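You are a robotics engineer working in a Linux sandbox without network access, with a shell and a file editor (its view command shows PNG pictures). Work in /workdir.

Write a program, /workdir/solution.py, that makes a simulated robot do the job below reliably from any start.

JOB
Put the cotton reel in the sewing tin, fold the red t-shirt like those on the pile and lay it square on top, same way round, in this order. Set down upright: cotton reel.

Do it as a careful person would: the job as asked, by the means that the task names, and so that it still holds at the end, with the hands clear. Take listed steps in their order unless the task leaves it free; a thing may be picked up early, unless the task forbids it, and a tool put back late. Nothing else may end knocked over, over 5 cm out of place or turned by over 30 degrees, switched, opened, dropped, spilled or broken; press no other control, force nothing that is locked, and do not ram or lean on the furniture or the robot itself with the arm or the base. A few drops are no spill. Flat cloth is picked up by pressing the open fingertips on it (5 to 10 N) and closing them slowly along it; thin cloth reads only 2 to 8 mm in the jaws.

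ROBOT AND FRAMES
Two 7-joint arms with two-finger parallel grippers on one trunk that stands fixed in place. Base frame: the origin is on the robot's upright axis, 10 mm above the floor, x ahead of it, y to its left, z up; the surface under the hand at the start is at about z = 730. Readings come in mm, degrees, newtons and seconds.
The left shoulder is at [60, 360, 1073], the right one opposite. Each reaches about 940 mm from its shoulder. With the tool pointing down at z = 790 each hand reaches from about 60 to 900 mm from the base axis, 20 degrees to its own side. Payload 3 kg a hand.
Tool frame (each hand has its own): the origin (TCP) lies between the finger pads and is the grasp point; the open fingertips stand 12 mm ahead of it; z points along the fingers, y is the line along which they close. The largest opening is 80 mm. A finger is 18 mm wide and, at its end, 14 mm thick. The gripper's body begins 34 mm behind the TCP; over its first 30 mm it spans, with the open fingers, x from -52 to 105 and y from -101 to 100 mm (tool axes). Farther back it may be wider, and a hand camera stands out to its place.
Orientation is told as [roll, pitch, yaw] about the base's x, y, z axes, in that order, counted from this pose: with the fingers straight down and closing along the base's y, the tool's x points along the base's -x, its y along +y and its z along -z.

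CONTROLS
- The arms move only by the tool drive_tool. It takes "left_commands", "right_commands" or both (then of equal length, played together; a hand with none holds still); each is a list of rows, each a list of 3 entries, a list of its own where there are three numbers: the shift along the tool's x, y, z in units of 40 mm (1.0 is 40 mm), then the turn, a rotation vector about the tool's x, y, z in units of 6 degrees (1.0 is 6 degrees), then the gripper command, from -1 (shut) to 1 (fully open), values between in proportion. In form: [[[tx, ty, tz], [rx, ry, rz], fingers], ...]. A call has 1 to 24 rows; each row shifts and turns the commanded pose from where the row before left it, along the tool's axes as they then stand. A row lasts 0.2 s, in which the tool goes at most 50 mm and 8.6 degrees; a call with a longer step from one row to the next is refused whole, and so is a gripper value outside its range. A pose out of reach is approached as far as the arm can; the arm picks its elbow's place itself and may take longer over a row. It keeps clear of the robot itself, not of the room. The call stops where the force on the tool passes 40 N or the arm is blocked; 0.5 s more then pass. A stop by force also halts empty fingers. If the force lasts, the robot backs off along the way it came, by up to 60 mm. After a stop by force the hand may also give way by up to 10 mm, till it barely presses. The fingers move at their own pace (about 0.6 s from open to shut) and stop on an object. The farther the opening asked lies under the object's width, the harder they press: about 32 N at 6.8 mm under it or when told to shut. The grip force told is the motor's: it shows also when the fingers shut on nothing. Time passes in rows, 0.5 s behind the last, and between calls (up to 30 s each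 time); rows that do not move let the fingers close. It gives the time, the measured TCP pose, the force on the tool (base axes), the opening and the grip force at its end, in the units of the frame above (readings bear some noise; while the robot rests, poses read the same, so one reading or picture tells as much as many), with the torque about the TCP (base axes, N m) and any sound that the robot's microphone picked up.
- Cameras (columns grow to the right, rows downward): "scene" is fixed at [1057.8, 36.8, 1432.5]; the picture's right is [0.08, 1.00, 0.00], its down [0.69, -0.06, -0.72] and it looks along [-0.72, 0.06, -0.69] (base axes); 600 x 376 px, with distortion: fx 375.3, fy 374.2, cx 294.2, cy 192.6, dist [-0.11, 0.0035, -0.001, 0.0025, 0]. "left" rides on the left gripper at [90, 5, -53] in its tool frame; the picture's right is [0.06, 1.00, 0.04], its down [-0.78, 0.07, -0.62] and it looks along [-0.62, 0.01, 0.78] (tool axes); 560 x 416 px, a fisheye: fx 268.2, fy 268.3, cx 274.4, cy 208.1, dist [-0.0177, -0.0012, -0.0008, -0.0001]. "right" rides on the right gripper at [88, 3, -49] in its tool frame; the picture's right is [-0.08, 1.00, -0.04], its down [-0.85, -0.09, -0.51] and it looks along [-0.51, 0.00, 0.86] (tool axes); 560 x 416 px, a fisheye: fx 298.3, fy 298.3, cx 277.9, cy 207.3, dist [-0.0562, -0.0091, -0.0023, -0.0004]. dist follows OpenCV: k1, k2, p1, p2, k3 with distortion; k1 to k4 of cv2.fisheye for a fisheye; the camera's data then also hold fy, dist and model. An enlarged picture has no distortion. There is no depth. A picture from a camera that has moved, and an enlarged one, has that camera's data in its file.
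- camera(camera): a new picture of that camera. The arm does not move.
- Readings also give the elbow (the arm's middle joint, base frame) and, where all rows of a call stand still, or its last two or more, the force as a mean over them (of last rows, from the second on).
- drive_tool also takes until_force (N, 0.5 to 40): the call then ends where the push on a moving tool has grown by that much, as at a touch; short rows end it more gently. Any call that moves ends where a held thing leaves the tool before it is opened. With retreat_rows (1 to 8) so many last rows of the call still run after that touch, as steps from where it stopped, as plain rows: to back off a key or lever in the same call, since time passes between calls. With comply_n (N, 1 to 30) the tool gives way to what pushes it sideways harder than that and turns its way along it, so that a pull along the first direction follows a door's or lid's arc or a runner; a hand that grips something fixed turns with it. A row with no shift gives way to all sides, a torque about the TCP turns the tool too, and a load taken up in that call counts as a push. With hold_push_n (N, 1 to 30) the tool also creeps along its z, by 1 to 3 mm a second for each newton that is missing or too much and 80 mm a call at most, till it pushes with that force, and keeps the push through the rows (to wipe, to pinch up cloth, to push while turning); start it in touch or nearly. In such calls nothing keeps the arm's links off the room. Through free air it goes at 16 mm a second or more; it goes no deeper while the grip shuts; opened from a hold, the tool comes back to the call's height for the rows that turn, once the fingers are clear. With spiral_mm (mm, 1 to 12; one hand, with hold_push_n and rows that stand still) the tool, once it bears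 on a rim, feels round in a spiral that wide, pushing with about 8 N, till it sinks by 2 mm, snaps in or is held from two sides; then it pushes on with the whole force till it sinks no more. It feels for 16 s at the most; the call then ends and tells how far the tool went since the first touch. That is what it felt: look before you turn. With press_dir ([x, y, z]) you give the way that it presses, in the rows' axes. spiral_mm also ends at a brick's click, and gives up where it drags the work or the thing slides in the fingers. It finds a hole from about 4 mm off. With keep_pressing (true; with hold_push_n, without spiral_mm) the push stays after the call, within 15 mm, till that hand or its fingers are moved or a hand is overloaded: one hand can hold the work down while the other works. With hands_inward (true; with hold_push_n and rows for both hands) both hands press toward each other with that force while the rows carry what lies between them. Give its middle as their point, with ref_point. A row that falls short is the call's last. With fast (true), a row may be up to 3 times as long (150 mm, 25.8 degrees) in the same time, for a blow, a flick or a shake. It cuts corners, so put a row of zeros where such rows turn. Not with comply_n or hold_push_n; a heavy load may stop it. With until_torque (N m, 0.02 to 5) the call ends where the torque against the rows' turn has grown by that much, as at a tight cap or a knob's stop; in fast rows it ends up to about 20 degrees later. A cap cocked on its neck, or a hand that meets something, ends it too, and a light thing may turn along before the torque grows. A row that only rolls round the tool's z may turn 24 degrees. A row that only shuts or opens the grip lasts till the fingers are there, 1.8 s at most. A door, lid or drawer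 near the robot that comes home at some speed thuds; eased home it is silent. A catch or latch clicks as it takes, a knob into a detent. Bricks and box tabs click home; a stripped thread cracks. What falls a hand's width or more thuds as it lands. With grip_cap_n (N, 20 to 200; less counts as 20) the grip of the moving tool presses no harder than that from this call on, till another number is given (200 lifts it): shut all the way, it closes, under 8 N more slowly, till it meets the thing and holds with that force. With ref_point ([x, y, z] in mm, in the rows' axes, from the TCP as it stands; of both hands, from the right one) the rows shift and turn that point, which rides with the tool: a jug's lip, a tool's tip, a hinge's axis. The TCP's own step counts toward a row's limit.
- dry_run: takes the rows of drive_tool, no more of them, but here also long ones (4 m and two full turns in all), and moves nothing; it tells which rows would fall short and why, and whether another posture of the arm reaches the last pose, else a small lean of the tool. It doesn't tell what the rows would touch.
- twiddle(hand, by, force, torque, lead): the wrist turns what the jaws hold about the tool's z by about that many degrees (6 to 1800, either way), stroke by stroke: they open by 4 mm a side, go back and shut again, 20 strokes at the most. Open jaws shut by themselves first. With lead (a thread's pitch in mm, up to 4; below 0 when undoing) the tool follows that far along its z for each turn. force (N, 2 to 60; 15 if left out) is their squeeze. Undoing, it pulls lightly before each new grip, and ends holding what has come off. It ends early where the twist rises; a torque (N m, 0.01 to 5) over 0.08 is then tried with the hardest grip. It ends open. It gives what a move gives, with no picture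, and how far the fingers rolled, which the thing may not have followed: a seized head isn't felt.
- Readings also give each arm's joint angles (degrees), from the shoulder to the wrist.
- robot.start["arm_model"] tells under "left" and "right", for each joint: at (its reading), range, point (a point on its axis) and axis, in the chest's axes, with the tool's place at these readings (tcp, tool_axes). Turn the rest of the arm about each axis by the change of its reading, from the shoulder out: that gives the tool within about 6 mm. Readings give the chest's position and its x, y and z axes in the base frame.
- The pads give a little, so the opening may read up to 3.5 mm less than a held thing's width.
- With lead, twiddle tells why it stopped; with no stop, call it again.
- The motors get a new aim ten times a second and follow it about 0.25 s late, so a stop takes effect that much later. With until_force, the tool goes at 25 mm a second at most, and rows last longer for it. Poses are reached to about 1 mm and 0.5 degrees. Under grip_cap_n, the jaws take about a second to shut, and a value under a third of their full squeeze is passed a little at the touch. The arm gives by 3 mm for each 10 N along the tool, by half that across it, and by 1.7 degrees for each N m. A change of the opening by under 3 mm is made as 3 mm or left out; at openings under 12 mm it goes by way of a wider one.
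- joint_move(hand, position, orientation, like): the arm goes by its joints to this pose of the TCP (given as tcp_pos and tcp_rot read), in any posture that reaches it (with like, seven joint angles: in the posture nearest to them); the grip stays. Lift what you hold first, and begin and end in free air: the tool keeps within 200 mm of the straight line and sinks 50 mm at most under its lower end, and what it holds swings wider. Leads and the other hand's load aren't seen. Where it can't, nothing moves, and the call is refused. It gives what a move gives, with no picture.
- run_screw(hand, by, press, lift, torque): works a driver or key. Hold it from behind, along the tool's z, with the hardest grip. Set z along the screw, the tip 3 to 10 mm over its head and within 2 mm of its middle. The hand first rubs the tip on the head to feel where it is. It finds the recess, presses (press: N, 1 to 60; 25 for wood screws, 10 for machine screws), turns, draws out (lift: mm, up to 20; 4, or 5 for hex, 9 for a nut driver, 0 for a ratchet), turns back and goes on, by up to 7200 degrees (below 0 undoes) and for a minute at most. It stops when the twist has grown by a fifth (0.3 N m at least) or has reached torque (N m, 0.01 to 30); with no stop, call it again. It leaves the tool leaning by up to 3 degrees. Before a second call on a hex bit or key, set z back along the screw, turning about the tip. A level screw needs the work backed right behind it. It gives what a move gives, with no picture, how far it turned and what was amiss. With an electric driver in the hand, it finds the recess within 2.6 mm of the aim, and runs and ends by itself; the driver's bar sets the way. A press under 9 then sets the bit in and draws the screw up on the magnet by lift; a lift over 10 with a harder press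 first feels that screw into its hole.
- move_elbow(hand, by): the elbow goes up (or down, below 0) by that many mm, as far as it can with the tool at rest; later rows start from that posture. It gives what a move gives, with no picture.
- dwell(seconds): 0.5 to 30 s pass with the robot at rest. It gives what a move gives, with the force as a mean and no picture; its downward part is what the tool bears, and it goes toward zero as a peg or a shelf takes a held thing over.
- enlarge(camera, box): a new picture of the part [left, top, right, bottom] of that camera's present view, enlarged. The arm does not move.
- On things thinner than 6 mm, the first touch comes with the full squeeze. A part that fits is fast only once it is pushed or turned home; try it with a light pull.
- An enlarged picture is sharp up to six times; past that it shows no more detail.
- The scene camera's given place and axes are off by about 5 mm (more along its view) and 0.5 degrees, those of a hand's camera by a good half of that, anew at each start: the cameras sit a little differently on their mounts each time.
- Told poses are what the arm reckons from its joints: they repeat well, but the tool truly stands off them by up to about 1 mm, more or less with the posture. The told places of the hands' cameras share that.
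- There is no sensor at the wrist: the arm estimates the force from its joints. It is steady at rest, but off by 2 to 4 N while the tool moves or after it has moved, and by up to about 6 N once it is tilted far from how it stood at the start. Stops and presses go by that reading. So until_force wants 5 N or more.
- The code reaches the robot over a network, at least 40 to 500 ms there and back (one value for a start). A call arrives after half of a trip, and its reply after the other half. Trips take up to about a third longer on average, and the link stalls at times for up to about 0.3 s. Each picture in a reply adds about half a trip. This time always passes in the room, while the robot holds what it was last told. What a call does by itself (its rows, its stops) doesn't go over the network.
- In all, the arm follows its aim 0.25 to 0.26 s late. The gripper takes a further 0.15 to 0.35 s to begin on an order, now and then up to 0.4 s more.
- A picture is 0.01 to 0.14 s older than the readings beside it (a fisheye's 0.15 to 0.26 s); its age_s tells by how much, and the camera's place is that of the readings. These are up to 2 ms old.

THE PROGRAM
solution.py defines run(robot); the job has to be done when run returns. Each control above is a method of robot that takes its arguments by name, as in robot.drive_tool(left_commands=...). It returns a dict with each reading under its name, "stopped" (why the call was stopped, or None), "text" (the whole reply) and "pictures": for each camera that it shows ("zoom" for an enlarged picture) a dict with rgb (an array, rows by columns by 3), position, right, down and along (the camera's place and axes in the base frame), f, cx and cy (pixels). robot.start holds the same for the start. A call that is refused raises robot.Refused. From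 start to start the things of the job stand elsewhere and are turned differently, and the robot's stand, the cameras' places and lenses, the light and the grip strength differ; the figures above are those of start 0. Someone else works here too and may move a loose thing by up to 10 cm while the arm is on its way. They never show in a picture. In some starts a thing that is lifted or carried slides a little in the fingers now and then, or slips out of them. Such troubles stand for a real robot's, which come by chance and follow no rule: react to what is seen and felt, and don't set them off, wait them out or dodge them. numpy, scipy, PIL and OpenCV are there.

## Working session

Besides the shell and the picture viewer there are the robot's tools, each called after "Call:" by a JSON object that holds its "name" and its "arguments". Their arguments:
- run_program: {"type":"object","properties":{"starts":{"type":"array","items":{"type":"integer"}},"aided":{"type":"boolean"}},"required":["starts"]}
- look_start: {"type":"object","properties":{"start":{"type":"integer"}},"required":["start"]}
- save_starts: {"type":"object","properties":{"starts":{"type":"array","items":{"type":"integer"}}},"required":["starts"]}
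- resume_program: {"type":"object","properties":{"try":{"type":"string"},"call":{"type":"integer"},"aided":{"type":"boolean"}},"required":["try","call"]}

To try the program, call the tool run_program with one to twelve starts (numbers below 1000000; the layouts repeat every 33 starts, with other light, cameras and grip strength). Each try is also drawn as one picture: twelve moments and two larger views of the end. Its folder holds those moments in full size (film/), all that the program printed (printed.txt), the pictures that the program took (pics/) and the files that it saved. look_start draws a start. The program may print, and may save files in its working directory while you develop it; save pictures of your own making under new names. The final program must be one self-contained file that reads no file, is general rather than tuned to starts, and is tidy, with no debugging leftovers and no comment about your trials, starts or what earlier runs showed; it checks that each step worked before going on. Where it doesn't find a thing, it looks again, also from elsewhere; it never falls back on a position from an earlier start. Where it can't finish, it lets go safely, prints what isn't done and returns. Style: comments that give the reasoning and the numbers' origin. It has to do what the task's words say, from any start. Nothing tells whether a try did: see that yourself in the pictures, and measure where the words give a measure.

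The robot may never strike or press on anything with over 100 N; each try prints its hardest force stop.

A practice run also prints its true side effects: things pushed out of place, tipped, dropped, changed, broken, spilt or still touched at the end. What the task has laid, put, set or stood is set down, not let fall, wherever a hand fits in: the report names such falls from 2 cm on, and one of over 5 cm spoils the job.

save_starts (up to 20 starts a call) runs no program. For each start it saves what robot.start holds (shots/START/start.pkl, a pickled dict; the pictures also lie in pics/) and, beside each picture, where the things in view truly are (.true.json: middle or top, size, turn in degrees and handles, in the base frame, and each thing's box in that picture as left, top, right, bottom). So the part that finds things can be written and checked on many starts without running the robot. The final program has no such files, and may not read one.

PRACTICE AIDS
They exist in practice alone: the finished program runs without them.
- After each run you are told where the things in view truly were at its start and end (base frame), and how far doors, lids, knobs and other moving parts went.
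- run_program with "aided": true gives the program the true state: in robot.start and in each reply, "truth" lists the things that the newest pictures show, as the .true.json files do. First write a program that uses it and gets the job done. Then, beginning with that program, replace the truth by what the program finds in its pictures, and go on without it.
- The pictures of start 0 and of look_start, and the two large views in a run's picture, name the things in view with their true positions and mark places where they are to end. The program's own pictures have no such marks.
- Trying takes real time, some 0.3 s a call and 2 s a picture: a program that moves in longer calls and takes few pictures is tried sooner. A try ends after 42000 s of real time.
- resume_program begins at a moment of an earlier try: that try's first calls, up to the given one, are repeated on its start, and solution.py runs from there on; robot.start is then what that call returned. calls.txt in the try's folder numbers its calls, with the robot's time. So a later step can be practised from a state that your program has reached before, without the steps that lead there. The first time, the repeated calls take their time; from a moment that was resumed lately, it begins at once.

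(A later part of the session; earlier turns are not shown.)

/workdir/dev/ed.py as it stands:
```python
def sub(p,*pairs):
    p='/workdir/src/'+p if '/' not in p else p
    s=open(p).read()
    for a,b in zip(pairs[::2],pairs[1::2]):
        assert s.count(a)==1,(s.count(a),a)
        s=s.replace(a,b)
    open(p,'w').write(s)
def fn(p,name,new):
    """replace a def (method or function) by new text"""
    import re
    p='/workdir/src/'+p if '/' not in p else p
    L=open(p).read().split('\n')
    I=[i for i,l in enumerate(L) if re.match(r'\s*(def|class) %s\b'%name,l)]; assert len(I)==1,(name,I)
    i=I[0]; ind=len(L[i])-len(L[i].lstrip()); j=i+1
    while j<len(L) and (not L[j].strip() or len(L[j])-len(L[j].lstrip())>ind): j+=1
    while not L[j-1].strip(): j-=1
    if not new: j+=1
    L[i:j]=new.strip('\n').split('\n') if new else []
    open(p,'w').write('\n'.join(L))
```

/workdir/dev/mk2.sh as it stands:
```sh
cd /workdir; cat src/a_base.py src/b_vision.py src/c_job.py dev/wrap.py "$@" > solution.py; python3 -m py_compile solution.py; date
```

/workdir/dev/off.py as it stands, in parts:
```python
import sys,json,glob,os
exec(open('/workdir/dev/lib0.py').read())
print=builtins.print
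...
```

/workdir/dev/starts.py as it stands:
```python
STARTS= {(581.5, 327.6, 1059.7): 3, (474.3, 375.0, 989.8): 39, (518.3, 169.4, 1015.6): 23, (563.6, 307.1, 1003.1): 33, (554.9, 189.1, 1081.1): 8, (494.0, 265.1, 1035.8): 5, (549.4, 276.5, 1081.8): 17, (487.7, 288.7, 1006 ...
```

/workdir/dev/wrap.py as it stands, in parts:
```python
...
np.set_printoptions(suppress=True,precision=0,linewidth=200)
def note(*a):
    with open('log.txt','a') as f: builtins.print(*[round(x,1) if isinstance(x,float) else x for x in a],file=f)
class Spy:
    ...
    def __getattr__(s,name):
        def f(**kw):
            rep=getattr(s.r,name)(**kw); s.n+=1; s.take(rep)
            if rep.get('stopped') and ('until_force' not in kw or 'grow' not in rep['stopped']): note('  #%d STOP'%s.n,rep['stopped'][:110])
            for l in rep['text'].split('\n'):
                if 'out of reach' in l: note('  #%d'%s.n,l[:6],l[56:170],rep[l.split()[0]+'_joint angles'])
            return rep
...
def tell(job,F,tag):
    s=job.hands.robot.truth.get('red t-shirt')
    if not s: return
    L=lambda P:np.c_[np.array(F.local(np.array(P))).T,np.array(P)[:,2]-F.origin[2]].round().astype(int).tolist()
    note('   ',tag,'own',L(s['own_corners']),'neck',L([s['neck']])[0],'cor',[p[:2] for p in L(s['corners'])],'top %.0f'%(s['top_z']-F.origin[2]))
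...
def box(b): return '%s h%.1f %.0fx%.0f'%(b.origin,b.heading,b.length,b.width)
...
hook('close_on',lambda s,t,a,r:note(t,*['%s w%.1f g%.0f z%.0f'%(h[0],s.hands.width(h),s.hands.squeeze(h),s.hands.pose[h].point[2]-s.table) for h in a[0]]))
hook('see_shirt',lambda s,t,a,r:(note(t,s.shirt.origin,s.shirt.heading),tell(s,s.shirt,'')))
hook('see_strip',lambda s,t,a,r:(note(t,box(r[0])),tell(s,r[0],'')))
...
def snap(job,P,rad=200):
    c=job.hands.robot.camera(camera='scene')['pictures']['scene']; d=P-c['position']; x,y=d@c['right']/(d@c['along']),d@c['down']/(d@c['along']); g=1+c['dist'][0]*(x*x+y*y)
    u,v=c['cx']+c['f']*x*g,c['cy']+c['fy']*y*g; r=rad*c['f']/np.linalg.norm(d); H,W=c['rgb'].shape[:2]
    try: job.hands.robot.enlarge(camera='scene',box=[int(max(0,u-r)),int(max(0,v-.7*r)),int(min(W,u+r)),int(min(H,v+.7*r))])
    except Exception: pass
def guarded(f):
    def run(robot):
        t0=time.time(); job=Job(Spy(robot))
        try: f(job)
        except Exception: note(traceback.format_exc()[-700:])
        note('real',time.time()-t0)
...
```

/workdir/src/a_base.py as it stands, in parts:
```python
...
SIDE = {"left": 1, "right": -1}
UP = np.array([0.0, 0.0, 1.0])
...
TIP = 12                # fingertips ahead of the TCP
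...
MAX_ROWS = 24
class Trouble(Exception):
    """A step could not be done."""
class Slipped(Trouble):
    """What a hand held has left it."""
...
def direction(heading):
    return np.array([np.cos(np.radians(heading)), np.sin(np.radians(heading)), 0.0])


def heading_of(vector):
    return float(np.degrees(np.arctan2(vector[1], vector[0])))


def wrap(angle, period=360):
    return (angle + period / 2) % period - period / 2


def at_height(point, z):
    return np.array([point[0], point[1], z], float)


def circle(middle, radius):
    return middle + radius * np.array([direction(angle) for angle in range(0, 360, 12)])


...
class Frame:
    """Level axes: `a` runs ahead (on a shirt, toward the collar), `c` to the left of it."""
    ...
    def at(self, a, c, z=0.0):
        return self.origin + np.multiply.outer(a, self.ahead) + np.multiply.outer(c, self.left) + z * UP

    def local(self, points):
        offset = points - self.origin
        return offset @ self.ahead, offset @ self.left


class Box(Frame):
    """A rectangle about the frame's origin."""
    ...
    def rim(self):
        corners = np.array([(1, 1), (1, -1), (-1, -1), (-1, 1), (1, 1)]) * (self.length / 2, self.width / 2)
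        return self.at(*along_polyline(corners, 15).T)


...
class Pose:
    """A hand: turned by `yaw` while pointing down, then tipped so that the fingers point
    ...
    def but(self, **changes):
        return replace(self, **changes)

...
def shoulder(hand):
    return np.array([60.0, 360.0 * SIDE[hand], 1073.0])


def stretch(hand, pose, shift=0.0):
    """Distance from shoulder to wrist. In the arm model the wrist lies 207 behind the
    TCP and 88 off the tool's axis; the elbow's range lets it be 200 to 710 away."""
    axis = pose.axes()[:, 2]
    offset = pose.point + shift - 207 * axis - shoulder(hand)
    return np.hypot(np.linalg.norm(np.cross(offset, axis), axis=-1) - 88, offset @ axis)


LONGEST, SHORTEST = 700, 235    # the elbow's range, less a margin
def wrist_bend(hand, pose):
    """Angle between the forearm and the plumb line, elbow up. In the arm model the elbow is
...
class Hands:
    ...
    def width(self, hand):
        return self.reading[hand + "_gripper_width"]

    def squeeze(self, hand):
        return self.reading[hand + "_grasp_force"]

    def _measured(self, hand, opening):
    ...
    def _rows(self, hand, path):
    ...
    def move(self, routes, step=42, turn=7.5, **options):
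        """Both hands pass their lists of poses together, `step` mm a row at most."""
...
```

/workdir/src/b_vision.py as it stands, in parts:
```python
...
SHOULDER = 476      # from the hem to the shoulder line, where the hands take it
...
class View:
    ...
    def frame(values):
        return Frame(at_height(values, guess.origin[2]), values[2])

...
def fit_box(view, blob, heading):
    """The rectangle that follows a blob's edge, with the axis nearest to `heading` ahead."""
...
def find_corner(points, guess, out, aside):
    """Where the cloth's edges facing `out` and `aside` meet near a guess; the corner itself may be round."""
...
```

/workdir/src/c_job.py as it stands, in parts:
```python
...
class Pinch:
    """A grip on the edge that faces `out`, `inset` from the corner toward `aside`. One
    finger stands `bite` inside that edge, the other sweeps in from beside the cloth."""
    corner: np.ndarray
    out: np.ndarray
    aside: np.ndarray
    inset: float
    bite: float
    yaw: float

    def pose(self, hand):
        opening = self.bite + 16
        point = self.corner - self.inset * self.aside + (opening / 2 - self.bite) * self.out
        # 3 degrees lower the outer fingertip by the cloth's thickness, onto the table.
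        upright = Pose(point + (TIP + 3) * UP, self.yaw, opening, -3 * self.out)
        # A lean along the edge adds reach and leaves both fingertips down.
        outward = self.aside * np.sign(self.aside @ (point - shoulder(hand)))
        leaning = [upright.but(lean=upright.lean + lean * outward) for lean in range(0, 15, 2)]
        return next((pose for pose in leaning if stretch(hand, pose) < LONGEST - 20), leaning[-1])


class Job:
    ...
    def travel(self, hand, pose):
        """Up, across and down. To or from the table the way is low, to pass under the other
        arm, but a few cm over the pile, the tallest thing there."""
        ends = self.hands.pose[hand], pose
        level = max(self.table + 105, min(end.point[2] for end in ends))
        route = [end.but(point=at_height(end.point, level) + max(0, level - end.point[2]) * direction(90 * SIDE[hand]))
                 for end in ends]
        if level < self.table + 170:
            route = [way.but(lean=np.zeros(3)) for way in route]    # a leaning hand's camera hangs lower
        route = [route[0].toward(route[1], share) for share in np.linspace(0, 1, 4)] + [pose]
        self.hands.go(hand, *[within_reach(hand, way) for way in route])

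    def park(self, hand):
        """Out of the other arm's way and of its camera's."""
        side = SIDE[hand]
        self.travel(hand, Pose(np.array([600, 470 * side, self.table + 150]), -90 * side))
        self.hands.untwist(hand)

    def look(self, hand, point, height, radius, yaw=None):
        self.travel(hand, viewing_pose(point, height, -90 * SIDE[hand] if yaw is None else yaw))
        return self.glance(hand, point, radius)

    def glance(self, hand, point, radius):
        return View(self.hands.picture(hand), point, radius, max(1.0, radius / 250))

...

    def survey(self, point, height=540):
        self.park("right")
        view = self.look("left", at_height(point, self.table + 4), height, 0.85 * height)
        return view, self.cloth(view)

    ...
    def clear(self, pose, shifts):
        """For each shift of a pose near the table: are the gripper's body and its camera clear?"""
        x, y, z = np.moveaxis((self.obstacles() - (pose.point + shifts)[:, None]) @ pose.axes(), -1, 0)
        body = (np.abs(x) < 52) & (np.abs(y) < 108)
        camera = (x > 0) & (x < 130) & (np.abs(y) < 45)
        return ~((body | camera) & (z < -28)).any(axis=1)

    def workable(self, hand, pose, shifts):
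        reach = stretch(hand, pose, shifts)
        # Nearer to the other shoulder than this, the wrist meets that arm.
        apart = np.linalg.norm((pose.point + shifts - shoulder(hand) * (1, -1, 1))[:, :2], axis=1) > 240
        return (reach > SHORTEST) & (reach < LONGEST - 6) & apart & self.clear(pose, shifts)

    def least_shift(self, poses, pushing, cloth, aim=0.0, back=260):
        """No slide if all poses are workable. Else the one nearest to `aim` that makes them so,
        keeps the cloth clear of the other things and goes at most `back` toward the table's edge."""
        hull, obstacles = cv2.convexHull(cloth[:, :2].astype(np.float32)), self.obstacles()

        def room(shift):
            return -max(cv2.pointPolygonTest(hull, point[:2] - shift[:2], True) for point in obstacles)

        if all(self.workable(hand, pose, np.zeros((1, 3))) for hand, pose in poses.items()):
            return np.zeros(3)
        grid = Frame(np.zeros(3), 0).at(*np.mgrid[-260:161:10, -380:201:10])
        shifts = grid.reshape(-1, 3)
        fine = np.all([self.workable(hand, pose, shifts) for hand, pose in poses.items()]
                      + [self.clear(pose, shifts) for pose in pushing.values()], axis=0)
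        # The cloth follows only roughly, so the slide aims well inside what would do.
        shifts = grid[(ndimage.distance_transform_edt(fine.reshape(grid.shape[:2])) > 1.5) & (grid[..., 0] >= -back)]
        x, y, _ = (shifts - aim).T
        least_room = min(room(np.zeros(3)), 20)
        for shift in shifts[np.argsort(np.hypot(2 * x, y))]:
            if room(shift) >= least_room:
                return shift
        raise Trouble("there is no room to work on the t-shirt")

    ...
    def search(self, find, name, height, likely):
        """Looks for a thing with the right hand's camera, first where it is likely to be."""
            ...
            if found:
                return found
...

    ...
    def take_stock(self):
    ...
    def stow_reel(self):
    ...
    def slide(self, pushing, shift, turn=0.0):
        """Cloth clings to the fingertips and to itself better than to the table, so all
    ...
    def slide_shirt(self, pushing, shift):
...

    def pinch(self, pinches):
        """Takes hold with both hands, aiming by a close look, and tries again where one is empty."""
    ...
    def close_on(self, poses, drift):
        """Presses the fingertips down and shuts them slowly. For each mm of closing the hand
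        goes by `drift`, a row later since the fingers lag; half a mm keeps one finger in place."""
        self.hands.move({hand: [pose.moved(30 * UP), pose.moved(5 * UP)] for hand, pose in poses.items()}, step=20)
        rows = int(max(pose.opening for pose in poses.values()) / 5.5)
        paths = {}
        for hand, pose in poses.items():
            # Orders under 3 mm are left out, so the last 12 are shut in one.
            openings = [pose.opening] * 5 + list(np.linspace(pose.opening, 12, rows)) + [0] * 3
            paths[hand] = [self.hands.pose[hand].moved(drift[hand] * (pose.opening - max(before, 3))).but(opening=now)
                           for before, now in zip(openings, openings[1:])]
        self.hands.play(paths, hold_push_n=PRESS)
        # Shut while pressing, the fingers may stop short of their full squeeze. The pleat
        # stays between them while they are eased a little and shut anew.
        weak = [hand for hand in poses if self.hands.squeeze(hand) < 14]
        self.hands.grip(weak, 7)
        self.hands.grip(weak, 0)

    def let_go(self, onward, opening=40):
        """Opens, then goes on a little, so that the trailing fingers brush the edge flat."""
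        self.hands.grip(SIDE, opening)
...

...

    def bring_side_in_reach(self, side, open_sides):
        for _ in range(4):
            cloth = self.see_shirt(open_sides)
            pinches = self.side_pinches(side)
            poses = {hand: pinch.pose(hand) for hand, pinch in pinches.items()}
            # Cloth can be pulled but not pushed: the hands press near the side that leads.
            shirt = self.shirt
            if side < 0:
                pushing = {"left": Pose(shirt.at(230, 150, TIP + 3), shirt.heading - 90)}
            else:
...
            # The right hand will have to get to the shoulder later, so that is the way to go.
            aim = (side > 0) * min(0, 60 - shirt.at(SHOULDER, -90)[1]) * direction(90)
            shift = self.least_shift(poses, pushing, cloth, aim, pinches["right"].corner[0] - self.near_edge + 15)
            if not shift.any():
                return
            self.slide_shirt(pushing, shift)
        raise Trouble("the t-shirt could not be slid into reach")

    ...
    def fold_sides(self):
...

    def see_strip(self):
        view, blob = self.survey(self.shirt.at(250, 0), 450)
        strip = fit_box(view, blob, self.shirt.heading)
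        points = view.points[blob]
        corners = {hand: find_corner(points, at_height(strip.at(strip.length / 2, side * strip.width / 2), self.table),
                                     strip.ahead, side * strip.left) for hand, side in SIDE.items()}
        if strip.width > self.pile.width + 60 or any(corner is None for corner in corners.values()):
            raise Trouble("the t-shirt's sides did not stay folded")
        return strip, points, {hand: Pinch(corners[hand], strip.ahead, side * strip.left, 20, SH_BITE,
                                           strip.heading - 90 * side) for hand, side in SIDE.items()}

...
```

```bash
cd /workdir && for i in 4 5 6 7; do echo "--- e$i"; cut -c1-250 dev/e$i.py | head -22; done; ls runs | head -30 | tr '\n' ' '
```

```text
--- e4
def run(robot):
    b=Bot(robot); t0=time.time()
    b.scene=b.cam('scene'); b.Z=b.truth['sewing tin']['foot_top_z'][0]
    F=packet_frame(b); tell(b,F,'p0'); G=pile_frame(b)
    b.go('right',V(400,-300,b.Z+250))
    slide(b,{'left':(F(0,0),rpy(0,0,F.yaw+45))},{'left':(V(-30,0,0),-180)},h0=35)
    zoom_at(b,F(0,0),250)
    top_view(b,F(0,0)); zoom_at(b,F(0,0),250); tell(b,F,'p1'); F=packet_frame(b); tell(b,F,'p1'); print(F.yaw)
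    F=Frame(F.o,-F.u); S={'right':-1,'left':1}; bite=45; c0=78
    pinch(b,{h:(F(-115+bite,s*c0),-F.u,bite+22,rpy(0,0,F.yaw-90*s)) for h,s in S.items()},h0=28,push=9)
    b.cam('left'); b.cam('right'); zoom_at(b,F(0,0),250)
    b.via({h:[(F(-60,s*c0,60),None,None),(F(0,s*c0,170),None,None),(F(80,s*c0,240),None,None),(F(80,s*c0,330),None,None)] for h,s in S.items()},step=25); b.info('up')
    zoom_at(b,F(0,0,150),300)
    b.via({h:[(G(-112,s*c0,260),rpy(0,0,G.yaw-90*s),None),(G(-112,s*c0,210),None,None)] for h,s in S.items()},step=25); b.info('over')
    zoom_at(b,G(0,0,100),300); tell(b,G,'hang')
    b.via({h:[(G(-112+205*np.sin(t),s*c0,25+185*np.cos(t)),rot(G.v,20*t/1.57)@rpy(0,0,G.yaw-90*s),None) for t in np.linspace(0,1.57,13)[1:]] for h,s in S.items()},step=30); b.info('laid')
    zoom_at(b,G(0,0,0),250); b.cam('left'); tell(b,G,'laid')
    b.via({h:[(None,None,40),(b.pose(h)[0]+G.u*30+UP*5,None,None),(b.pose(h)[0]+G.u*40+UP*70,None,None)] for h in S},step=15)
    b.via({'left':[(V(500,200,1000),rpy(),80)],'right':[(G(0,0,280),rpy(0,22,G.yaw),80)]}); b.cam('right'); zoom_at(b,G(0,0,0),250); tell(b,G,'end')
    print(time.time()-t0)
--- e5
def run(robot):
    b=Bot(robot); t0=time.time()
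    b.scene=b.cam('scene'); b.Z=b.truth['sewing tin']['foot_top_z'][0]
    F=packet_frame(b); tell(b,F,'p0'); G=pile_frame(b)
    F=Frame(F.o,-F.u); S={'right':-1,'left':1}; bite=38; c0=82
    scoop(b,{h:(F(-115+bite,s*c0),-F.u,bite+22,rpy(0,0,F.yaw-90*s)) for h,s in S.items()})
    b.cam('left'); b.cam('right')
    def RR(F,s,t=0,l=12): return rot(F.v,t)@rot(F.u,-s*l)@rpy(0,0,F.yaw-90*s)
    b.via({h:[(F(-60,s*c0,70),RR(F,s,0,5),None)] for h,s in S.items()},step=20); b.cam('left'); b.cam('right')
    b.via({h:[(F(0,s*c0,170),RR(F,s),None),(F(60,s*c0,240),None,None),(F(60,s*c0,320),None,None)] for h,s in S.items()},step=25); b.info('up')
    zoom_at(b,F(0,0,180),250)
    b.via({h:[(G(-112,s*c0,260),RR(G,s),None),(G(-112,s*c0,210),None,None)] for h,s in S.items()},step=25); b.info('over')
    zoom_at(b,G(0,0,100),300); tell(b,G,'hang')
    b.via({h:[(G(-112+205*np.sin(t),s*c0,25+185*np.cos(t)),RR(G,s,30*t/1.57),None) for t in np.linspace(0,1.57,13)[1:]] for h,s in S.items()},step=30); b.info('laid')
    zoom_at(b,G(0,0,0),250); b.cam('left'); tell(b,G,'laid')
    b.still({h:[45] for h in S}); b.cam('left')
    b.via({h:[(b.pose(h)[0]+G.u*20+UP*15,None,None),(b.pose(h)[0]+G.u*20+UP*70,None,None)] for h in S},step=15); b.cam('left')
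    b.via({'left':[(V(500,200,1000),rpy(),80)],'right':[(G(0,0,230),rpy(0,22,G.yaw),80)]}); b.cam('right'); zoom_at(b,G(0,0,0),220); tell(b,G,'end')
    print(time.time()-t0)
--- e6
def run(robot):
    b=Bot(robot); t0=time.time()
    b.scene=b.cam('scene'); b.Z=b.truth['sewing tin']['foot_top_z'][0]
    F=packet_frame(b); tell(b,F,'p0'); G=pile_frame(b)
    F=Frame(F.o,-F.u); S={'right':-1,'left':1}; c0=92
    def RR(F,s,t=0,l=12,y=35): return rot(F.v,t)@rot(UP,-s*y)@rot(F.u,-s*l)@rpy(0,0,F.yaw-90*s)
    squeeze(b,{h:(F(-93,s*c0),RR(F,s,0,5,-40)) for h,s in S.items()} if 0 else {h:(F(-93,s*c0),RR(F,s,0,5,-38)) for h,s in S.items()})
    b.cam('left'); b.cam('right')
    b.via({h:[(F(-70,s*c0,70),RR(F,s,0,8,-25),None)] for h,s in S.items()},step=20); b.cam('left'); b.cam('right')
    b.via({h:[(F(0,s*c0,170),RR(F,s,20,12,0),None),(F(60,s*c0,240),None,None),(F(60,s*c0,320),None,None)] for h,s in S.items()},step=25); b.info('up')
    zoom_at(b,F(0,0,180),250)
    b.via({h:[(G(-112,s*c0,260),RR(G,s,20,12,0),None),(G(-112,s*c0,210),None,None)] for h,s in S.items()},step=25); b.info('over')
    zoom_at(b,G(0,0,100),300); tell(b,G,'hang')
    b.via({h:[(G(-112+205*np.sin(t),s*c0,25+185*np.cos(t)),RR(G,s,20+20*t/1.57,12,0),None) for t in np.linspace(0,1.57,13)[1:]] for h,s in S.items()},step=30); b.info('laid')
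    zoom_at(b,G(0,0,0),250); b.cam('left'); tell(b,G,'laid')
    b.still({h:[60] for h in S}); b.cam('left')
    b.via({h:[(b.pose(h)[0]+G.u*20+UP*15,None,None),(b.pose(h)[0]+G.u*20+UP*70,None,None)] for h in S},step=15); b.cam('left')
    b.via({'left':[(V(500,200,1000),rpy(),80)],'right':[(G(0,0,230),rpy(0,22,G.yaw),80)]}); b.cam('right'); zoom_at(b,G(0,0,0),220); tell(b,G,'end')
    print(time.time()-t0)
--- e7
def run(robot):
    b=Bot(robot); t0=time.time()
    b.scene=b.cam('scene'); b.Z=734; print(list(b.truth))
    G=Frame(V(491,-264,796),V(np.cos(.244),np.sin(.244),0)); S={'right':-1,'left':1}; c0=92
    def RR(F,s,t=0,l=12,y=35): return rot(F.v,t)@rot(UP,-s*y)@rot(F.u,-s*l)@rpy(0,0,F.yaw-90*s)
    b.via({h:[(G(u,s*c0,z),RR(G,s,t,12,0),None) for u,z,t in[(-180,200,20),(-180,165,20),(-115,160,22)]] for h,s in S.items()},step=20)
    b.cam('left')
    b.via({h:[(G(u,s*c0,z),RR(G,s,t,12,0),None) for u,z,t in[(-20,100,30),(40,65,40)]] for h,s in S.items()},step=20)
    b.cam('left')
    b.via({h:[(G(u,s*c0,z),RR(G,s,t,12,0),None) for u,z,t in[(100,35,45)]] for h,s in S.items()},step=20)
    zoom_at(b,G(0,0,0),250); b.cam('left'); tell(b,G,'laid')
    b.still({h:[60] for h in S}); b.cam('left')
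    b.via({h:[(b.pose(h)[0]+G.u*20+UP*15,None,None),(b.pose(h)[0]+G.u*20+UP*70,None,None)] for h in S},step=15); b.cam('left')
    b.via({'left':[(V(500,200,1000),rpy(),80)],'right':[(G(0,0,200),rpy(0,22,G.yaw),80)]}); b.cam('right'); zoom_at(b,G(0,0,0),220); tell(b,G,'end')
    print(time.time()-t0)
002_start1 004_start2 005_start2 005_start20 005_start31 006_start1 006_start2 006_start20 006_start31 006_start34 006_start35 007_start2 008_start2 009_start2 010_start2 011_start2 012_start2 013_start1 013_start2 013_start31 013_start34 013_start35 014_start2 015_start1 016_start0 016_start1 016_start2 016_start33 016_start34 016_start35 
```

```bash
cd /workdir && cp src/c_job.py dev/c_job_v2.py && python3 - <<'E'
import sys; sys.path.insert(0,'/workdir/dev')
from ed import *
C='c_job.py'; A='a_base.py'
fn(A,'within_reach','''
def within_reach(hand, pose, along=None):
    """The pose, leaned outward or inward (or only `along` a direction) as far as the arm needs
    to get there. The wrist is kept bent: once straight, it may flip over and meet its stops."""
    outward = direction(heading_of(pose.point - shoulder(hand)))
    step = 1.5 * (outward if along is None else along)
    for _ in range(30):
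        reach = stretch(hand, pose)
        if reach > LONGEST:
            pose = pose.but(lean=pose.lean + step)
        elif reach < SHORTEST or wrist_bend(hand, pose) - pose.lean @ outward < 8:
            pose = pose.but(lean=pose.lean - step)
        else:
            break
    return pose
''')
fn(A,'play','''
    def play(self, paths, carrying=False, insist=True, **options):
        """One row for each pose. Returns whether `until_force` ended it at a touch."""
        while any(paths.values()):
            part = {hand: path[:MAX_ROWS] for hand, path in paths.items()}
            commands = {hand + "_commands": self._rows(hand, path) for hand, path in part.items()}
            self.reading = self.robot.drive_tool(**commands, **options)
            stopped = self.reading["stopped"] or ""
            row = re.search(r"row (\\d+)", stopped)
            done = int(row.group(1)) if row else MAX_ROWS
            aims = {hand: path[:done][-1] for hand, path in part.items()}
            self.pose.update({hand: self._measured(hand, aim.opening) for hand, aim in aims.items()})
            short = "out of reach" in self.reading["text"] and any(
                np.linalg.norm(self.pose[hand].point - aim.point) > 6 for hand, aim in aims.items())
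            # Cloth that shifts between closing or opening fingers is also told as having left them.
            lost = "left the tool" in stopped
            if lost and carrying:
                raise Slipped("it slipped out of the fingers")
            if "as much as was asked" in stopped:
                return True
            if stopped and not lost:
                raise Trouble("the arm was " + stopped)
            if short and not insist:
                raise Trouble("a pose was out of reach")
            if short or lost:
                self.move({hand: [aim] for hand, aim in aims.items()}, carrying=carrying, insist=False, **options)
            paths = {hand: path[done:] for hand, path in paths.items()}
        return False
''')
sub(C,'''    yaw: float

''','''    yaw: float
    tilt: float = 3.0       # lowers the outer fingertip by the cloth's thickness, onto the table
    apart: float = 0.0      # keeps the wrists of hands side by side from each other

''')
fn(C,'pose','''
    def pose(self, hand):
        opening = self.bite + 16
        point = self.corner - self.inset * self.aside + (opening / 2 - self.bite) * self.out
        upright = Pose(point + (TIP + self.tilt) * UP, self.yaw, opening, -self.tilt * self.out - self.apart * self.aside)
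        # A lean along the edge adds reach and leaves both fingertips down.
        outward = self.aside * np.sign(self.aside @ (point - shoulder(hand)))
        leaning = [upright.but(lean=upright.lean + lean * outward) for lean in range(0, 1 if self.apart else 15, 2)]
        return next((pose for pose in leaning if stretch(hand, pose) < LONGEST - 20), leaning[-1])
''')
sub(C,'''    def survey(self, point, height=540):
''','''    def survey(self, point, height=540):
        if self.hands.pose["left"].point[2] < self.table + 100:
            self.hands.shift(["left"], 80 * UP)     # lets the right hand out from under that arm
''',
'''            if side < 0:
                pushing = {"left": Pose(shirt.at(230, 150, TIP + 3), shirt.heading - 90)}
            else:
                pushing = {"left": Pose(shirt.at(370, -30, TIP + 6), shirt.heading - 180, 30),
                           "right": Pose(shirt.at(45, -5, TIP + 4), shirt.heading + 180, 30)}
''','''            pushing = self.both_ends() if side > 0 else {"left": Pose(shirt.at(230, 150, TIP + 3), shirt.heading - 90)}
''','''    def bring_side_in_reach(''','''    def both_ends(self):
        return {"left": Pose(self.shirt.at(370, -15, TIP + 6), self.shirt.heading - 180, 50),
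                "right": Pose(self.shirt.at(55, -5, TIP + 4), self.shirt.heading + 180, 30)}

    def bring_side_in_reach(''')
s=open('/workdir/src/c_job.py').read()
s=s[:s.index('    def see_strip(self):')]+'''    def end_pinches(self, box, end, cloth, bite, tilt):
        """Hands side by side, cameras outward, at the corners of a box's far (1) or near (-1) end."""
        pinches = {}
        for hand, side in SIDE.items():
            corner = at_height(box.at(end * box.length / 2, side * box.width / 2), self.table)
            if cloth is not None:
                corner = find_corner(cloth, corner, end * box.ahead, side * box.left)
            if corner is None:
                raise Trouble("the t-shirt's corners are not where they should be")
            pinches[hand] = Pinch(corner, end * box.ahead, side * box.left, 17, bite, box.heading - 90 * side, tilt, 4)
        return pinches

    def see_strip(self):
        view, blob = self.survey(self.shirt.at(250, 0), 450)
        strip = fit_box(view, blob, self.shirt.heading)
        if strip.width > self.pile.width + 60:
            raise Trouble("the t-shirt's sides did not stay folded")
        self.shirt = Frame(at_height(strip.at(-strip.length / 2, 0), self.table), strip.heading)
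        return strip, view.points[blob]

    def bring_hem_in_reach(self):
        for _ in range(4):
            strip, cloth = self.see_strip()
            pinches = self.end_pinches(strip, -1, cloth, 22, 6)
            shift = self.least_shift({hand: pinch.pose(hand) for hand, pinch in pinches.items()}, self.both_ends(), cloth,
                                     back=0)
            if not shift.any():
                return pinches
            self.slide_shirt(self.both_ends(), shift)
        raise Trouble("the t-shirt could not be slid into reach")

    def fold_in_half(self):
        self.pinch(self.bring_hem_in_reach())
        held = self.between_hands(self.shirt.heading)
        landing = SHOULDER * self.scale - 44
        back = 0
        while max(stretch(hand, self.abreast(hand, held, (landing - back + 15, 45, 25), 8)) for hand in SIDE) > LONGEST:
            back += 10
        landing -= back
        self.carry(held, [(0, 35, 0), (-back, 45, 0), (40 - back, 110, 0), (120 - back, 170, 0), (220 - back, 200, 8)])
        view = self.glance("left", held.at(landing, 0, 3), 220)
        a, c = held.local(view.points[self.cloth(view)])
        neck = np.percentile(a[np.abs(c) < 80], 99.8)
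        note("neck", back, landing + 22 + 20, neck)
        landing = neck - 20 - 22 + P.get("over", 8)
        self.carry(held, [(landing - 115, 170, 15), (landing - 45, 110, 22), (landing - 12, 62, 25), (landing + 4, 42, 25)])
        self.let_go(held.ahead)
        self.packet = Frame(held.at(landing - 90, 0), held.heading + 180)

    def between_hands(self, heading):
        return Frame(at_height(np.mean([pose.point for pose in self.hands.pose.values()], axis=0), self.table), heading)

    def abreast(self, hand, frame, station, apart):
        """A hand's pose at a station (a, z, lean ahead), as far from the other hand as it is now."""
        half = np.linalg.norm(self.hands.pose["left"].point - self.hands.pose["right"].point) / 2
        (a, z, lean), side = station, SIDE[hand]
        return Pose(frame.at(a, side * half, z), frame.heading - side * 90, 0,
                    lean * frame.ahead - side * apart * frame.left)

    def carry(self, frame, stations, apart=8, step=22):
        self.hands.move({hand: [within_reach(hand, self.abreast(hand, frame, station, apart), frame.ahead)
                                for station in stations] for hand in SIDE}, step=step, carrying=True)

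    def see_packet(self):
        """The folded shirt, still face down, with its crease ahead."""
        view, blob = self.survey(self.packet.origin, 380)
        self.packet = fit_box(view, blob, wrap(self.packet.heading))
        self.packet.origin[2] = self.table
        return view.points[blob]

    def turn_packet(self):
        for _ in range(4):
            cloth = self.see_packet()
            packet = self.packet
            # The lay-down can make up for some 25 degrees.
            turn = wrap(self.pile.heading - 10 - packet.heading)
            if abs(turn) < 18:
                turn = 0
            goal = Box(packet.origin, wrap(packet.heading + turn), packet.length, packet.width)
            pinches = self.end_pinches(goal, 1, None if turn else cloth, P.get("bite", 26), P.get("tilt", 9))
            swept = circle(packet.origin, np.hypot(packet.length, packet.width) / 2) if turn else goal.rim()
            shift = self.least_shift({hand: pinch.pose(hand) for hand, pinch in pinches.items()}, {}, swept, room=25 if turn else None)
            if not turn and not shift.any():
                return pinches
            turn *= 1.13
            self.slide({"left": Pose(packet.at(0, 0, TIP + 10), -75 - turn / 2)}, shift * 1.1, turn)
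            self.packet = Frame(packet.origin + shift, goal.heading)
        raise Trouble("the folded t-shirt could not be turned")

    def lay_on_pile(self):
        self.pinch(self.turn_packet())
        self.carry(self.between_hands(self.packet.heading), [(-10, 70, 0), (-55, 170, 0), (-130, 250, 0), (-150, 335, 0)])
        pile = self.pile
        self.carry(pile, [(0, 275, 0), (140, 275, 0)])
        snap(self, pile.at(140, 0, 130), 300)
        self.carry(pile, [(140, 205, 0), (90, 190, -5), (20, 140, -12), (-45, 85, -20), (-75, 55, -22), (-100, 42, -22)])
        self.let_go(-pile.ahead)
        self.hands.shift(SIDE, 40 * UP)
        self.park("left")
        self.look("right", pile.origin, 300, 260)


FOLD_ROOM = 9
'''
open('/workdir/src/c_job.py','w').write(s)
fn(C,'least_shift','''
    def least_shift(self, poses, pushing, cloth, aim=0.0, back=340, room=None):
        """No slide if all poses are workable. Else the one nearest to `aim` that makes them so, leaves
        `room` between the cloth and the other things and goes at most `back` toward the table's edge."""
        hull, obstacles = cv2.convexHull(cloth[:, :2].astype(np.float32)), self.obstacles()

        def gap(shift):
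            return -max(cv2.pointPolygonTest(hull, point[:2] - shift[:2], True) for point in obstacles)

        none = np.zeros(3)
        room = room or min(gap(none), 20)
        if gap(none) >= room and all(self.workable(hand, pose, none[None]) for hand, pose in poses.items()):
            return none
        grid = Frame(none, 0).at(*np.mgrid[-340:161:10, -380:201:10])
        shifts = grid.reshape(-1, 3)
        fine = np.all([self.workable(hand, pose, shifts) for hand, pose in poses.items()]
                      + [self.clear(pose, shifts) for pose in pushing.values()], axis=0)
        # The cloth follows only roughly, so the slide aims well inside what would do.
        shifts = grid[(ndimage.distance_transform_edt(fine.reshape(grid.shape[:2])) > 1.5) & (grid[..., 0] >= -back)]
        x, y, _ = (shifts - aim).T
        for shift in shifts[np.argsort(np.hypot(2 * x, y))]:
            if gap(shift) >= room:
                return shift
        raise Trouble("there is no room to work on the t-shirt")
''')
sub(C,'''        weak = [hand''','''        note("  shut", *["%.1f/%.0f" % (self.hands.width(h), self.hands.squeeze(h)) for h in poses], "lean", *[round(np.linalg.norm(p.lean)) for p in poses.values()])
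        weak = [hand''',
'self.hands.shift(SIDE, 25 * onward + 4 * UP, 40 * onward + 40 * UP, step=20)','self.hands.shift(SIDE, 25 * onward + 4 * UP, 30 * onward + 40 * UP, step=20)')
W='/workdir/dev/wrap.py'
sub(W,"'grow' not in rep['stopped']","'as much as' not in rep['stopped']",
"except Exception: note(traceback.format_exc()[-700:])","except Exception as e: note('FAIL',repr(e)[:200],[f.name+':%d'%f.lineno for f in traceback.extract_tb(e.__traceback__) if f.name!='g'][2:])",
"t0=time.time(); job=Job(Spy(robot))","t0=time.time(); job=Job(Spy(robot)); P.update(PARAMS.get(STARTS.get(tuple(robot.start['left_tcp_pos'])),{})); note('P',P)",
"def note(*a):","P={}; PARAMS={}\ndef note(*a):",
"(note(t,s.shirt.origin,s.shirt.heading),tell(s,s.shirt,''))","note(t,s.shirt.origin,s.shirt.heading)")
E
sed -i 's#src/c_job.py dev/wrap.py#src/c_job.py dev/starts.py dev/wrap.py#' dev/mk2.sh; echo >> dev/starts.py
cat > dev/m_all.py <<'E'
PARAMS={34:dict(bite=34,tilt=12),35:dict(bite=34,tilt=12),25:dict(bite=20,tilt=6),0:dict(bite=20,tilt=12)}
@guarded
def run(job):
    job.take_stock(); job.stow_reel(); job.fold_sides(); job.fold_in_half(); job.lay_on_pile(); snap(job,job.pile.origin)
E
bash dev/mk2.sh dev/m_all.py
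```

```text
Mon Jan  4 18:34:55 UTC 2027
```

Call:
{"name": "run_program", "arguments": {"starts": [0,1,2,12,13,25,34,35], "aided": true}}

```text
start 0: the program ran to its end; ended at 352 s after 160 calls; force stops 0; side effects: none; picture: runs/027_start0/film.png
truly, at the start (base frame, mm): cotton reel middle [302.0, 78.0, 756.0], turned 178.0 degrees; sewing tin top [670.0, -136.0, 735.0], turned -11.0 degrees; red t-shirt middle [649.0, 250.0, 733.0], its own corners (two of the hem, then the upper outer ends) [[392.0, 64.0, 732.0], [387.0, 428.0, 733.0], [772.0, 527.0, 733.0], [781.0, -22.0, 733.0]], the middle of its top edge [873.0, 254.0, 732.0], 100% lying open; sewing tin middle [670.0, -136.0, 757.0], turned -11.0 degrees; folded red t-shirt middle [434.0, -210.0, 782.0], turned -91.0 degrees; folded red t-shirt middle [432.0, -209.0, 761.0], turned -90.0 degrees; folded red t-shirt middle [437.0, -217.0, 741.0], turned -93.0 degrees
truly, at the end (base frame, mm): cotton reel middle [670.0, -140.0, 760.0], turned 177.0 degrees; sewing tin top [670.0, -136.0, 735.0], turned -11.0 degrees; red t-shirt middle [412.0, -218.0, 804.0], its own corners (two of the hem, then the upper outer ends) [[534.0, -115.0, 804.0], [503.0, -334.0, 760.0], [454.0, -195.0, 804.0], [451.0, -268.0, 812.0]], the middle of its top edge [533.0, -229.0, 794.0], 30% lying open; folded red t-shirt middle [434.0, -210.0, 782.0], turned -91.0 degrees; folded red t-shirt middle [432.0, -209.0, 761.0], turned -90.0 degrees; folded red t-shirt middle [437.0, -217.0, 741.0], turned -93.0 degrees; sewing tin middle [670.0, -136.0, 757.0], turned -11.0 degrees

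start 1: the program ran to its end; ended at 388 s after 151 calls; force stops 0; side effects: none; picture: runs/027_start1/film.png
truly, at the start (base frame, mm): cotton reel middle [342.0, -21.0, 769.0], turned 152.0 degrees; sewing tin top [673.0, -219.0, 749.0], turned -19.0 degrees; red t-shirt middle [579.0, 242.0, 747.0], its own corners (two of the hem, then the upper outer ends) [[337.0, 36.0, 747.0], [303.0, 399.0, 748.0], [680.0, 527.0, 748.0], [730.0, -20.0, 748.0]], the middle of its top edge [802.0, 262.0, 747.0], 100% lying open; folded red t-shirt middle [440.0, -224.0, 797.0], turned -80.0 degrees; folded red t-shirt middle [441.0, -219.0, 776.0], turned -79.0 degrees; sewing tin middle [673.0, -219.0, 770.0], turned -19.0 degrees; folded red t-shirt middle [449.0, -226.0, 755.0], turned -82.0 degrees
truly, at the end (base frame, mm): cotton reel middle [672.0, -219.0, 773.0], turned 152.0 degrees; sewing tin top [673.0, -219.0, 749.0], turned -19.0 degrees; red t-shirt middle [420.0, -230.0, 821.0], its own corners (two of the hem, then the upper outer ends) [[500.0, -123.0, 813.0], [523.0, -314.0, 809.0], [456.0, -193.0, 823.0], [480.0, -259.0, 818.0]], the middle of its top edge [544.0, -211.0, 809.0], 29% lying open; folded red t-shirt middle [440.0, -224.0, 797.0], turned -80.0 degrees; folded red t-shirt middle [441.0, -219.0, 776.0], turned -79.0 degrees; folded red t-shirt middle [449.0, -226.0, 755.0], turned -82.0 degrees; sewing tin middle [673.0, -219.0, 770.0], turned -19.0 degrees

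start 2: the program ran to its end; ended at 361 s after 157 calls; force stops 0; side effects: none; picture: runs/027_start2/film.png
truly, at the start (base frame, mm): cotton reel middle [467.0, -39.0, 757.0], turned 13.0 degrees; sewing tin top [766.0, -201.0, 738.0], turned 34.0 degrees; red t-shirt middle [571.0, 245.0, 737.0], its own corners (two of the hem, then the upper outer ends) [[368.0, 1.0, 736.0], [272.0, 352.0, 737.0], [621.0, 543.0, 737.0], [766.0, 14.0, 737.0]], the middle of its top edge [787.0, 304.0, 736.0], 100% lying open; folded red t-shirt middle [491.0, -264.0, 786.0], turned -76.0 degrees; folded red t-shirt middle [491.0, -259.0, 765.0], turned -74.0 degrees; folded red t-shirt middle [500.0, -265.0, 745.0], turned -77.0 degrees; sewing tin middle [766.0, -201.0, 757.0], turned 34.0 degrees
truly, at the end (base frame, mm): cotton reel middle [769.0, -197.0, 760.0], turned 13.0 degrees; sewing tin top [766.0, -201.0, 738.0], turned 34.0 degrees; red t-shirt middle [477.0, -268.0, 806.0], its own corners (two of the hem, then the upper outer ends) [[568.0, -143.0, 811.0], [597.0, -354.0, 770.0], [518.0, -242.0, 802.0], [517.0, -301.0, 806.0]], the middle of its top edge [593.0, -225.0, 801.0], 32% lying open; folded red t-shirt middle [491.0, -264.0, 786.0], turned -76.0 degrees; folded red t-shirt middle [491.0, -259.0, 765.0], turned -74.0 degrees; folded red t-shirt middle [500.0, -265.0, 745.0], turned -77.0 degrees; sewing tin middle [766.0, -201.0, 757.0], turned 34.0 degrees

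start 12: the program ran to its end; ended at 397 s after 164 calls; force stops 0; side effects: none; picture: runs/027_start12/film.png
truly, at the start (base frame, mm): cotton reel middle [262.0, -103.0, 757.0], turned -30.0 degrees; sewing tin top [695.0, -387.0, 736.0], turned -37.0 degrees; red t-shirt middle [624.0, 63.0, 735.0], its own corners (two of the hem, then the upper outer ends) [[375.0, -134.0, 734.0], [355.0, 230.0, 735.0], [735.0, 344.0, 735.0], [767.0, -203.0, 735.0]], the middle of its top edge [848.0, 76.0, 734.0], 100% lying open; sewing tin middle [695.0, -387.0, 757.0], turned -37.0 degrees; folded red t-shirt middle [371.0, -388.0, 784.0], turned -101.0 degrees; folded red t-shirt middle [368.0, -389.0, 764.0], turned -100.0 degrees; folded red t-shirt middle [373.0, -398.0, 743.0], turned -102.0 degrees
truly, at the end (base frame, mm): cotton reel middle [696.0, -382.0, 761.0], turned -19.0 degrees; sewing tin top [695.0, -387.0, 736.0], turned -37.0 degrees; red t-shirt middle [327.0, -375.0, 803.0], its own corners (two of the hem, then the upper outer ends) [[467.0, -327.0, 808.0], [439.0, -449.0, 804.0], [380.0, -329.0, 803.0], [346.0, -428.0, 810.0]], the middle of its top edge [445.0, -403.0, 802.0], 27% lying open; folded red t-shirt middle [371.0, -388.0, 784.0], turned -101.0 degrees; folded red t-shirt middle [368.0, -389.0, 764.0], turned -100.0 degrees; folded red t-shirt middle [373.0, -398.0, 743.0], turned -102.0 degrees; sewing tin middle [695.0, -387.0, 757.0], turned -37.0 degrees

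start 13: the program ran to its end; ended at 379 s after 153 calls; force stops 0; side effects: none; picture: runs/027_start13/film.png
truly, at the start (base frame, mm): cotton reel middle [302.0, 31.0, 772.0], turned 27.0 degrees; sewing tin top [666.0, -46.0, 752.0], turned 41.0 degrees; red t-shirt middle [510.0, 371.0, 750.0], its own corners (two of the hem, then the upper outer ends) [[310.0, 125.0, 750.0], [210.0, 476.0, 750.0], [557.0, 670.0, 751.0], [707.0, 142.0, 751.0]], the middle of its top edge [725.0, 433.0, 750.0], 100% lying open; folded red t-shirt middle [438.0, -116.0, 800.0], turned -82.0 degrees; sewing tin middle [666.0, -46.0, 773.0], turned 41.0 degrees; folded red t-shirt middle [438.0, -115.0, 779.0], turned -81.0 degrees; folded red t-shirt middle [443.0, -122.0, 758.0], turned -84.0 degrees
truly, at the end (base frame, mm): cotton reel middle [666.0, -50.0, 776.0], turned 28.0 degrees; sewing tin top [666.0, -46.0, 752.0], turned 41.0 degrees; red t-shirt middle [403.0, -118.0, 821.0], its own corners (two of the hem, then the upper outer ends) [[507.0, -21.0, 812.0], [520.0, -163.0, 818.0], [459.0, -102.0, 817.0], [444.0, -169.0, 834.0]], the middle of its top edge [529.0, -111.0, 812.0], 29% lying open; folded red t-shirt middle [438.0, -116.0, 800.0], turned -82.0 degrees; folded red t-shirt middle [438.0, -115.0, 779.0], turned -81.0 degrees; folded red t-shirt middle [443.0, -122.0, 758.0], turned -84.0 degrees; sewing tin middle [666.0, -46.0, 773.0], turned 41.0 degrees

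start 25: the program ran to its end; ended at 229 s after 95 calls; force stops 1, the hardest at 43 N; side effects: shop tee is still touched; picture: runs/027_start25/film.png
truly, at the start (base frame, mm): cotton reel middle [385.0, -105.0, 769.0], turned 5.0 degrees; sewing tin top [766.0, -247.0, 750.0], turned 14.0 degrees; red t-shirt middle [617.0, 180.0, 748.0], its own corners (two of the hem, then the upper outer ends) [[369.0, -18.0, 747.0], [346.0, 346.0, 748.0], [727.0, 462.0, 748.0], [760.0, -86.0, 748.0]], the middle of its top edge [840.0, 194.0, 747.0], 100% lying open; folded red t-shirt middle [485.0, -293.0, 797.0], turned -91.0 degrees; folded red t-shirt middle [485.0, -292.0, 776.0], turned -90.0 degrees; folded red t-shirt middle [488.0, -300.0, 756.0], turned -93.0 degrees; sewing tin middle [766.0, -247.0, 772.0], turned 14.0 degrees
truly, at the end (base frame, mm): cotton reel middle [766.0, -249.0, 774.0], turned 5.0 degrees; sewing tin top [766.0, -247.0, 750.0], turned 14.0 degrees; red t-shirt middle [622.0, 136.0, 752.0], its own corners (two of the hem, then the upper outer ends) [[373.0, 85.0, 763.0], [375.0, 146.0, 762.0], [761.0, 101.0, 762.0], [716.0, 191.0, 767.0]], the middle of its top edge [846.0, 135.0, 747.0], 53% lying open; folded red t-shirt middle [485.0, -292.0, 776.0], turned -90.0 degrees; folded red t-shirt middle [485.0, -293.0, 797.0], turned -91.0 degrees; folded red t-shirt middle [488.0, -300.0, 756.0], turned -93.0 degrees

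start 34: the program ran to its end; ended at 392 s after 149 calls; force stops 0; side effects: none; picture: runs/027_start34/film.png
truly, at the start (base frame, mm): cotton reel middle [342.0, -21.0, 769.0], turned 152.0 degrees; sewing tin top [673.0, -219.0, 749.0], turned -19.0 degrees; red t-shirt middle [579.0, 242.0, 747.0], its own corners (two of the hem, then the upper outer ends) [[337.0, 36.0, 747.0], [303.0, 399.0, 748.0], [680.0, 527.0, 748.0], [730.0, -20.0, 748.0]], the middle of its top edge [802.0, 262.0, 747.0], 100% lying open; sewing tin middle [673.0, -219.0, 770.0], turned -19.0 degrees; folded red t-shirt middle [440.0, -224.0, 797.0], turned -80.0 degrees; folded red t-shirt middle [441.0, -219.0, 776.0], turned -79.0 degrees; folded red t-shirt middle [449.0, -226.0, 755.0], turned -82.0 degrees
truly, at the end (base frame, mm): cotton reel middle [673.0, -221.0, 773.0], turned 152.0 degrees; sewing tin top [673.0, -219.0, 749.0], turned -19.0 degrees; red t-shirt middle [396.0, -230.0, 816.0], its own corners (two of the hem, then the upper outer ends) [[507.0, -159.0, 811.0], [529.0, -271.0, 814.0], [431.0, -191.0, 819.0], [432.0, -268.0, 821.0]], the middle of its top edge [511.0, -203.0, 812.0], 26% lying open; folded red t-shirt middle [440.0, -224.0, 797.0], turned -80.0 degrees; folded red t-shirt middle [441.0, -219.0, 776.0], turned -79.0 degrees; folded red t-shirt middle [449.0, -226.0, 755.0], turned -82.0 degrees; sewing tin middle [673.0, -219.0, 770.0], turned -19.0 degrees

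start 35: the program ran to its end; ended at 331 s after 147 calls; force stops 0; side effects: none; picture: runs/027_start35/film.png
truly, at the start (base frame, mm): cotton reel middle [467.0, -39.0, 757.0], turned 13.0 degrees; sewing tin top [766.0, -201.0, 738.0], turned 34.0 degrees; red t-shirt middle [571.0, 245.0, 737.0], its own corners (two of the hem, then the upper outer ends) [[368.0, 1.0, 736.0], [272.0, 352.0, 737.0], [621.0, 543.0, 737.0], [766.0, 14.0, 737.0]], the middle of its top edge [787.0, 304.0, 736.0], 100% lying open; folded red t-shirt middle [491.0, -264.0, 786.0], turned -76.0 degrees; folded red t-shirt middle [491.0, -259.0, 765.0], turned -74.0 degrees; folded red t-shirt middle [500.0, -265.0, 745.0], turned -77.0 degrees; sewing tin middle [766.0, -201.0, 757.0], turned 34.0 degrees
truly, at the end (base frame, mm): cotton reel middle [770.0, -204.0, 760.0], turned 13.0 degrees; sewing tin top [766.0, -201.0, 738.0], turned 34.0 degrees; red t-shirt middle [447.0, -278.0, 805.0], its own corners (two of the hem, then the upper outer ends) [[553.0, -189.0, 801.0], [569.0, -315.0, 805.0], [466.0, -238.0, 804.0], [498.0, -323.0, 809.0]], the middle of its top edge [569.0, -244.0, 800.0], 28% lying open; folded red t-shirt middle [491.0, -264.0, 786.0], turned -76.0 degrees; folded red t-shirt middle [491.0, -259.0, 765.0], turned -74.0 degrees; folded red t-shirt middle [500.0, -265.0, 745.0], turned -77.0 degrees; sewing tin middle [766.0, -201.0, 757.0], turned 34.0 degrees
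```

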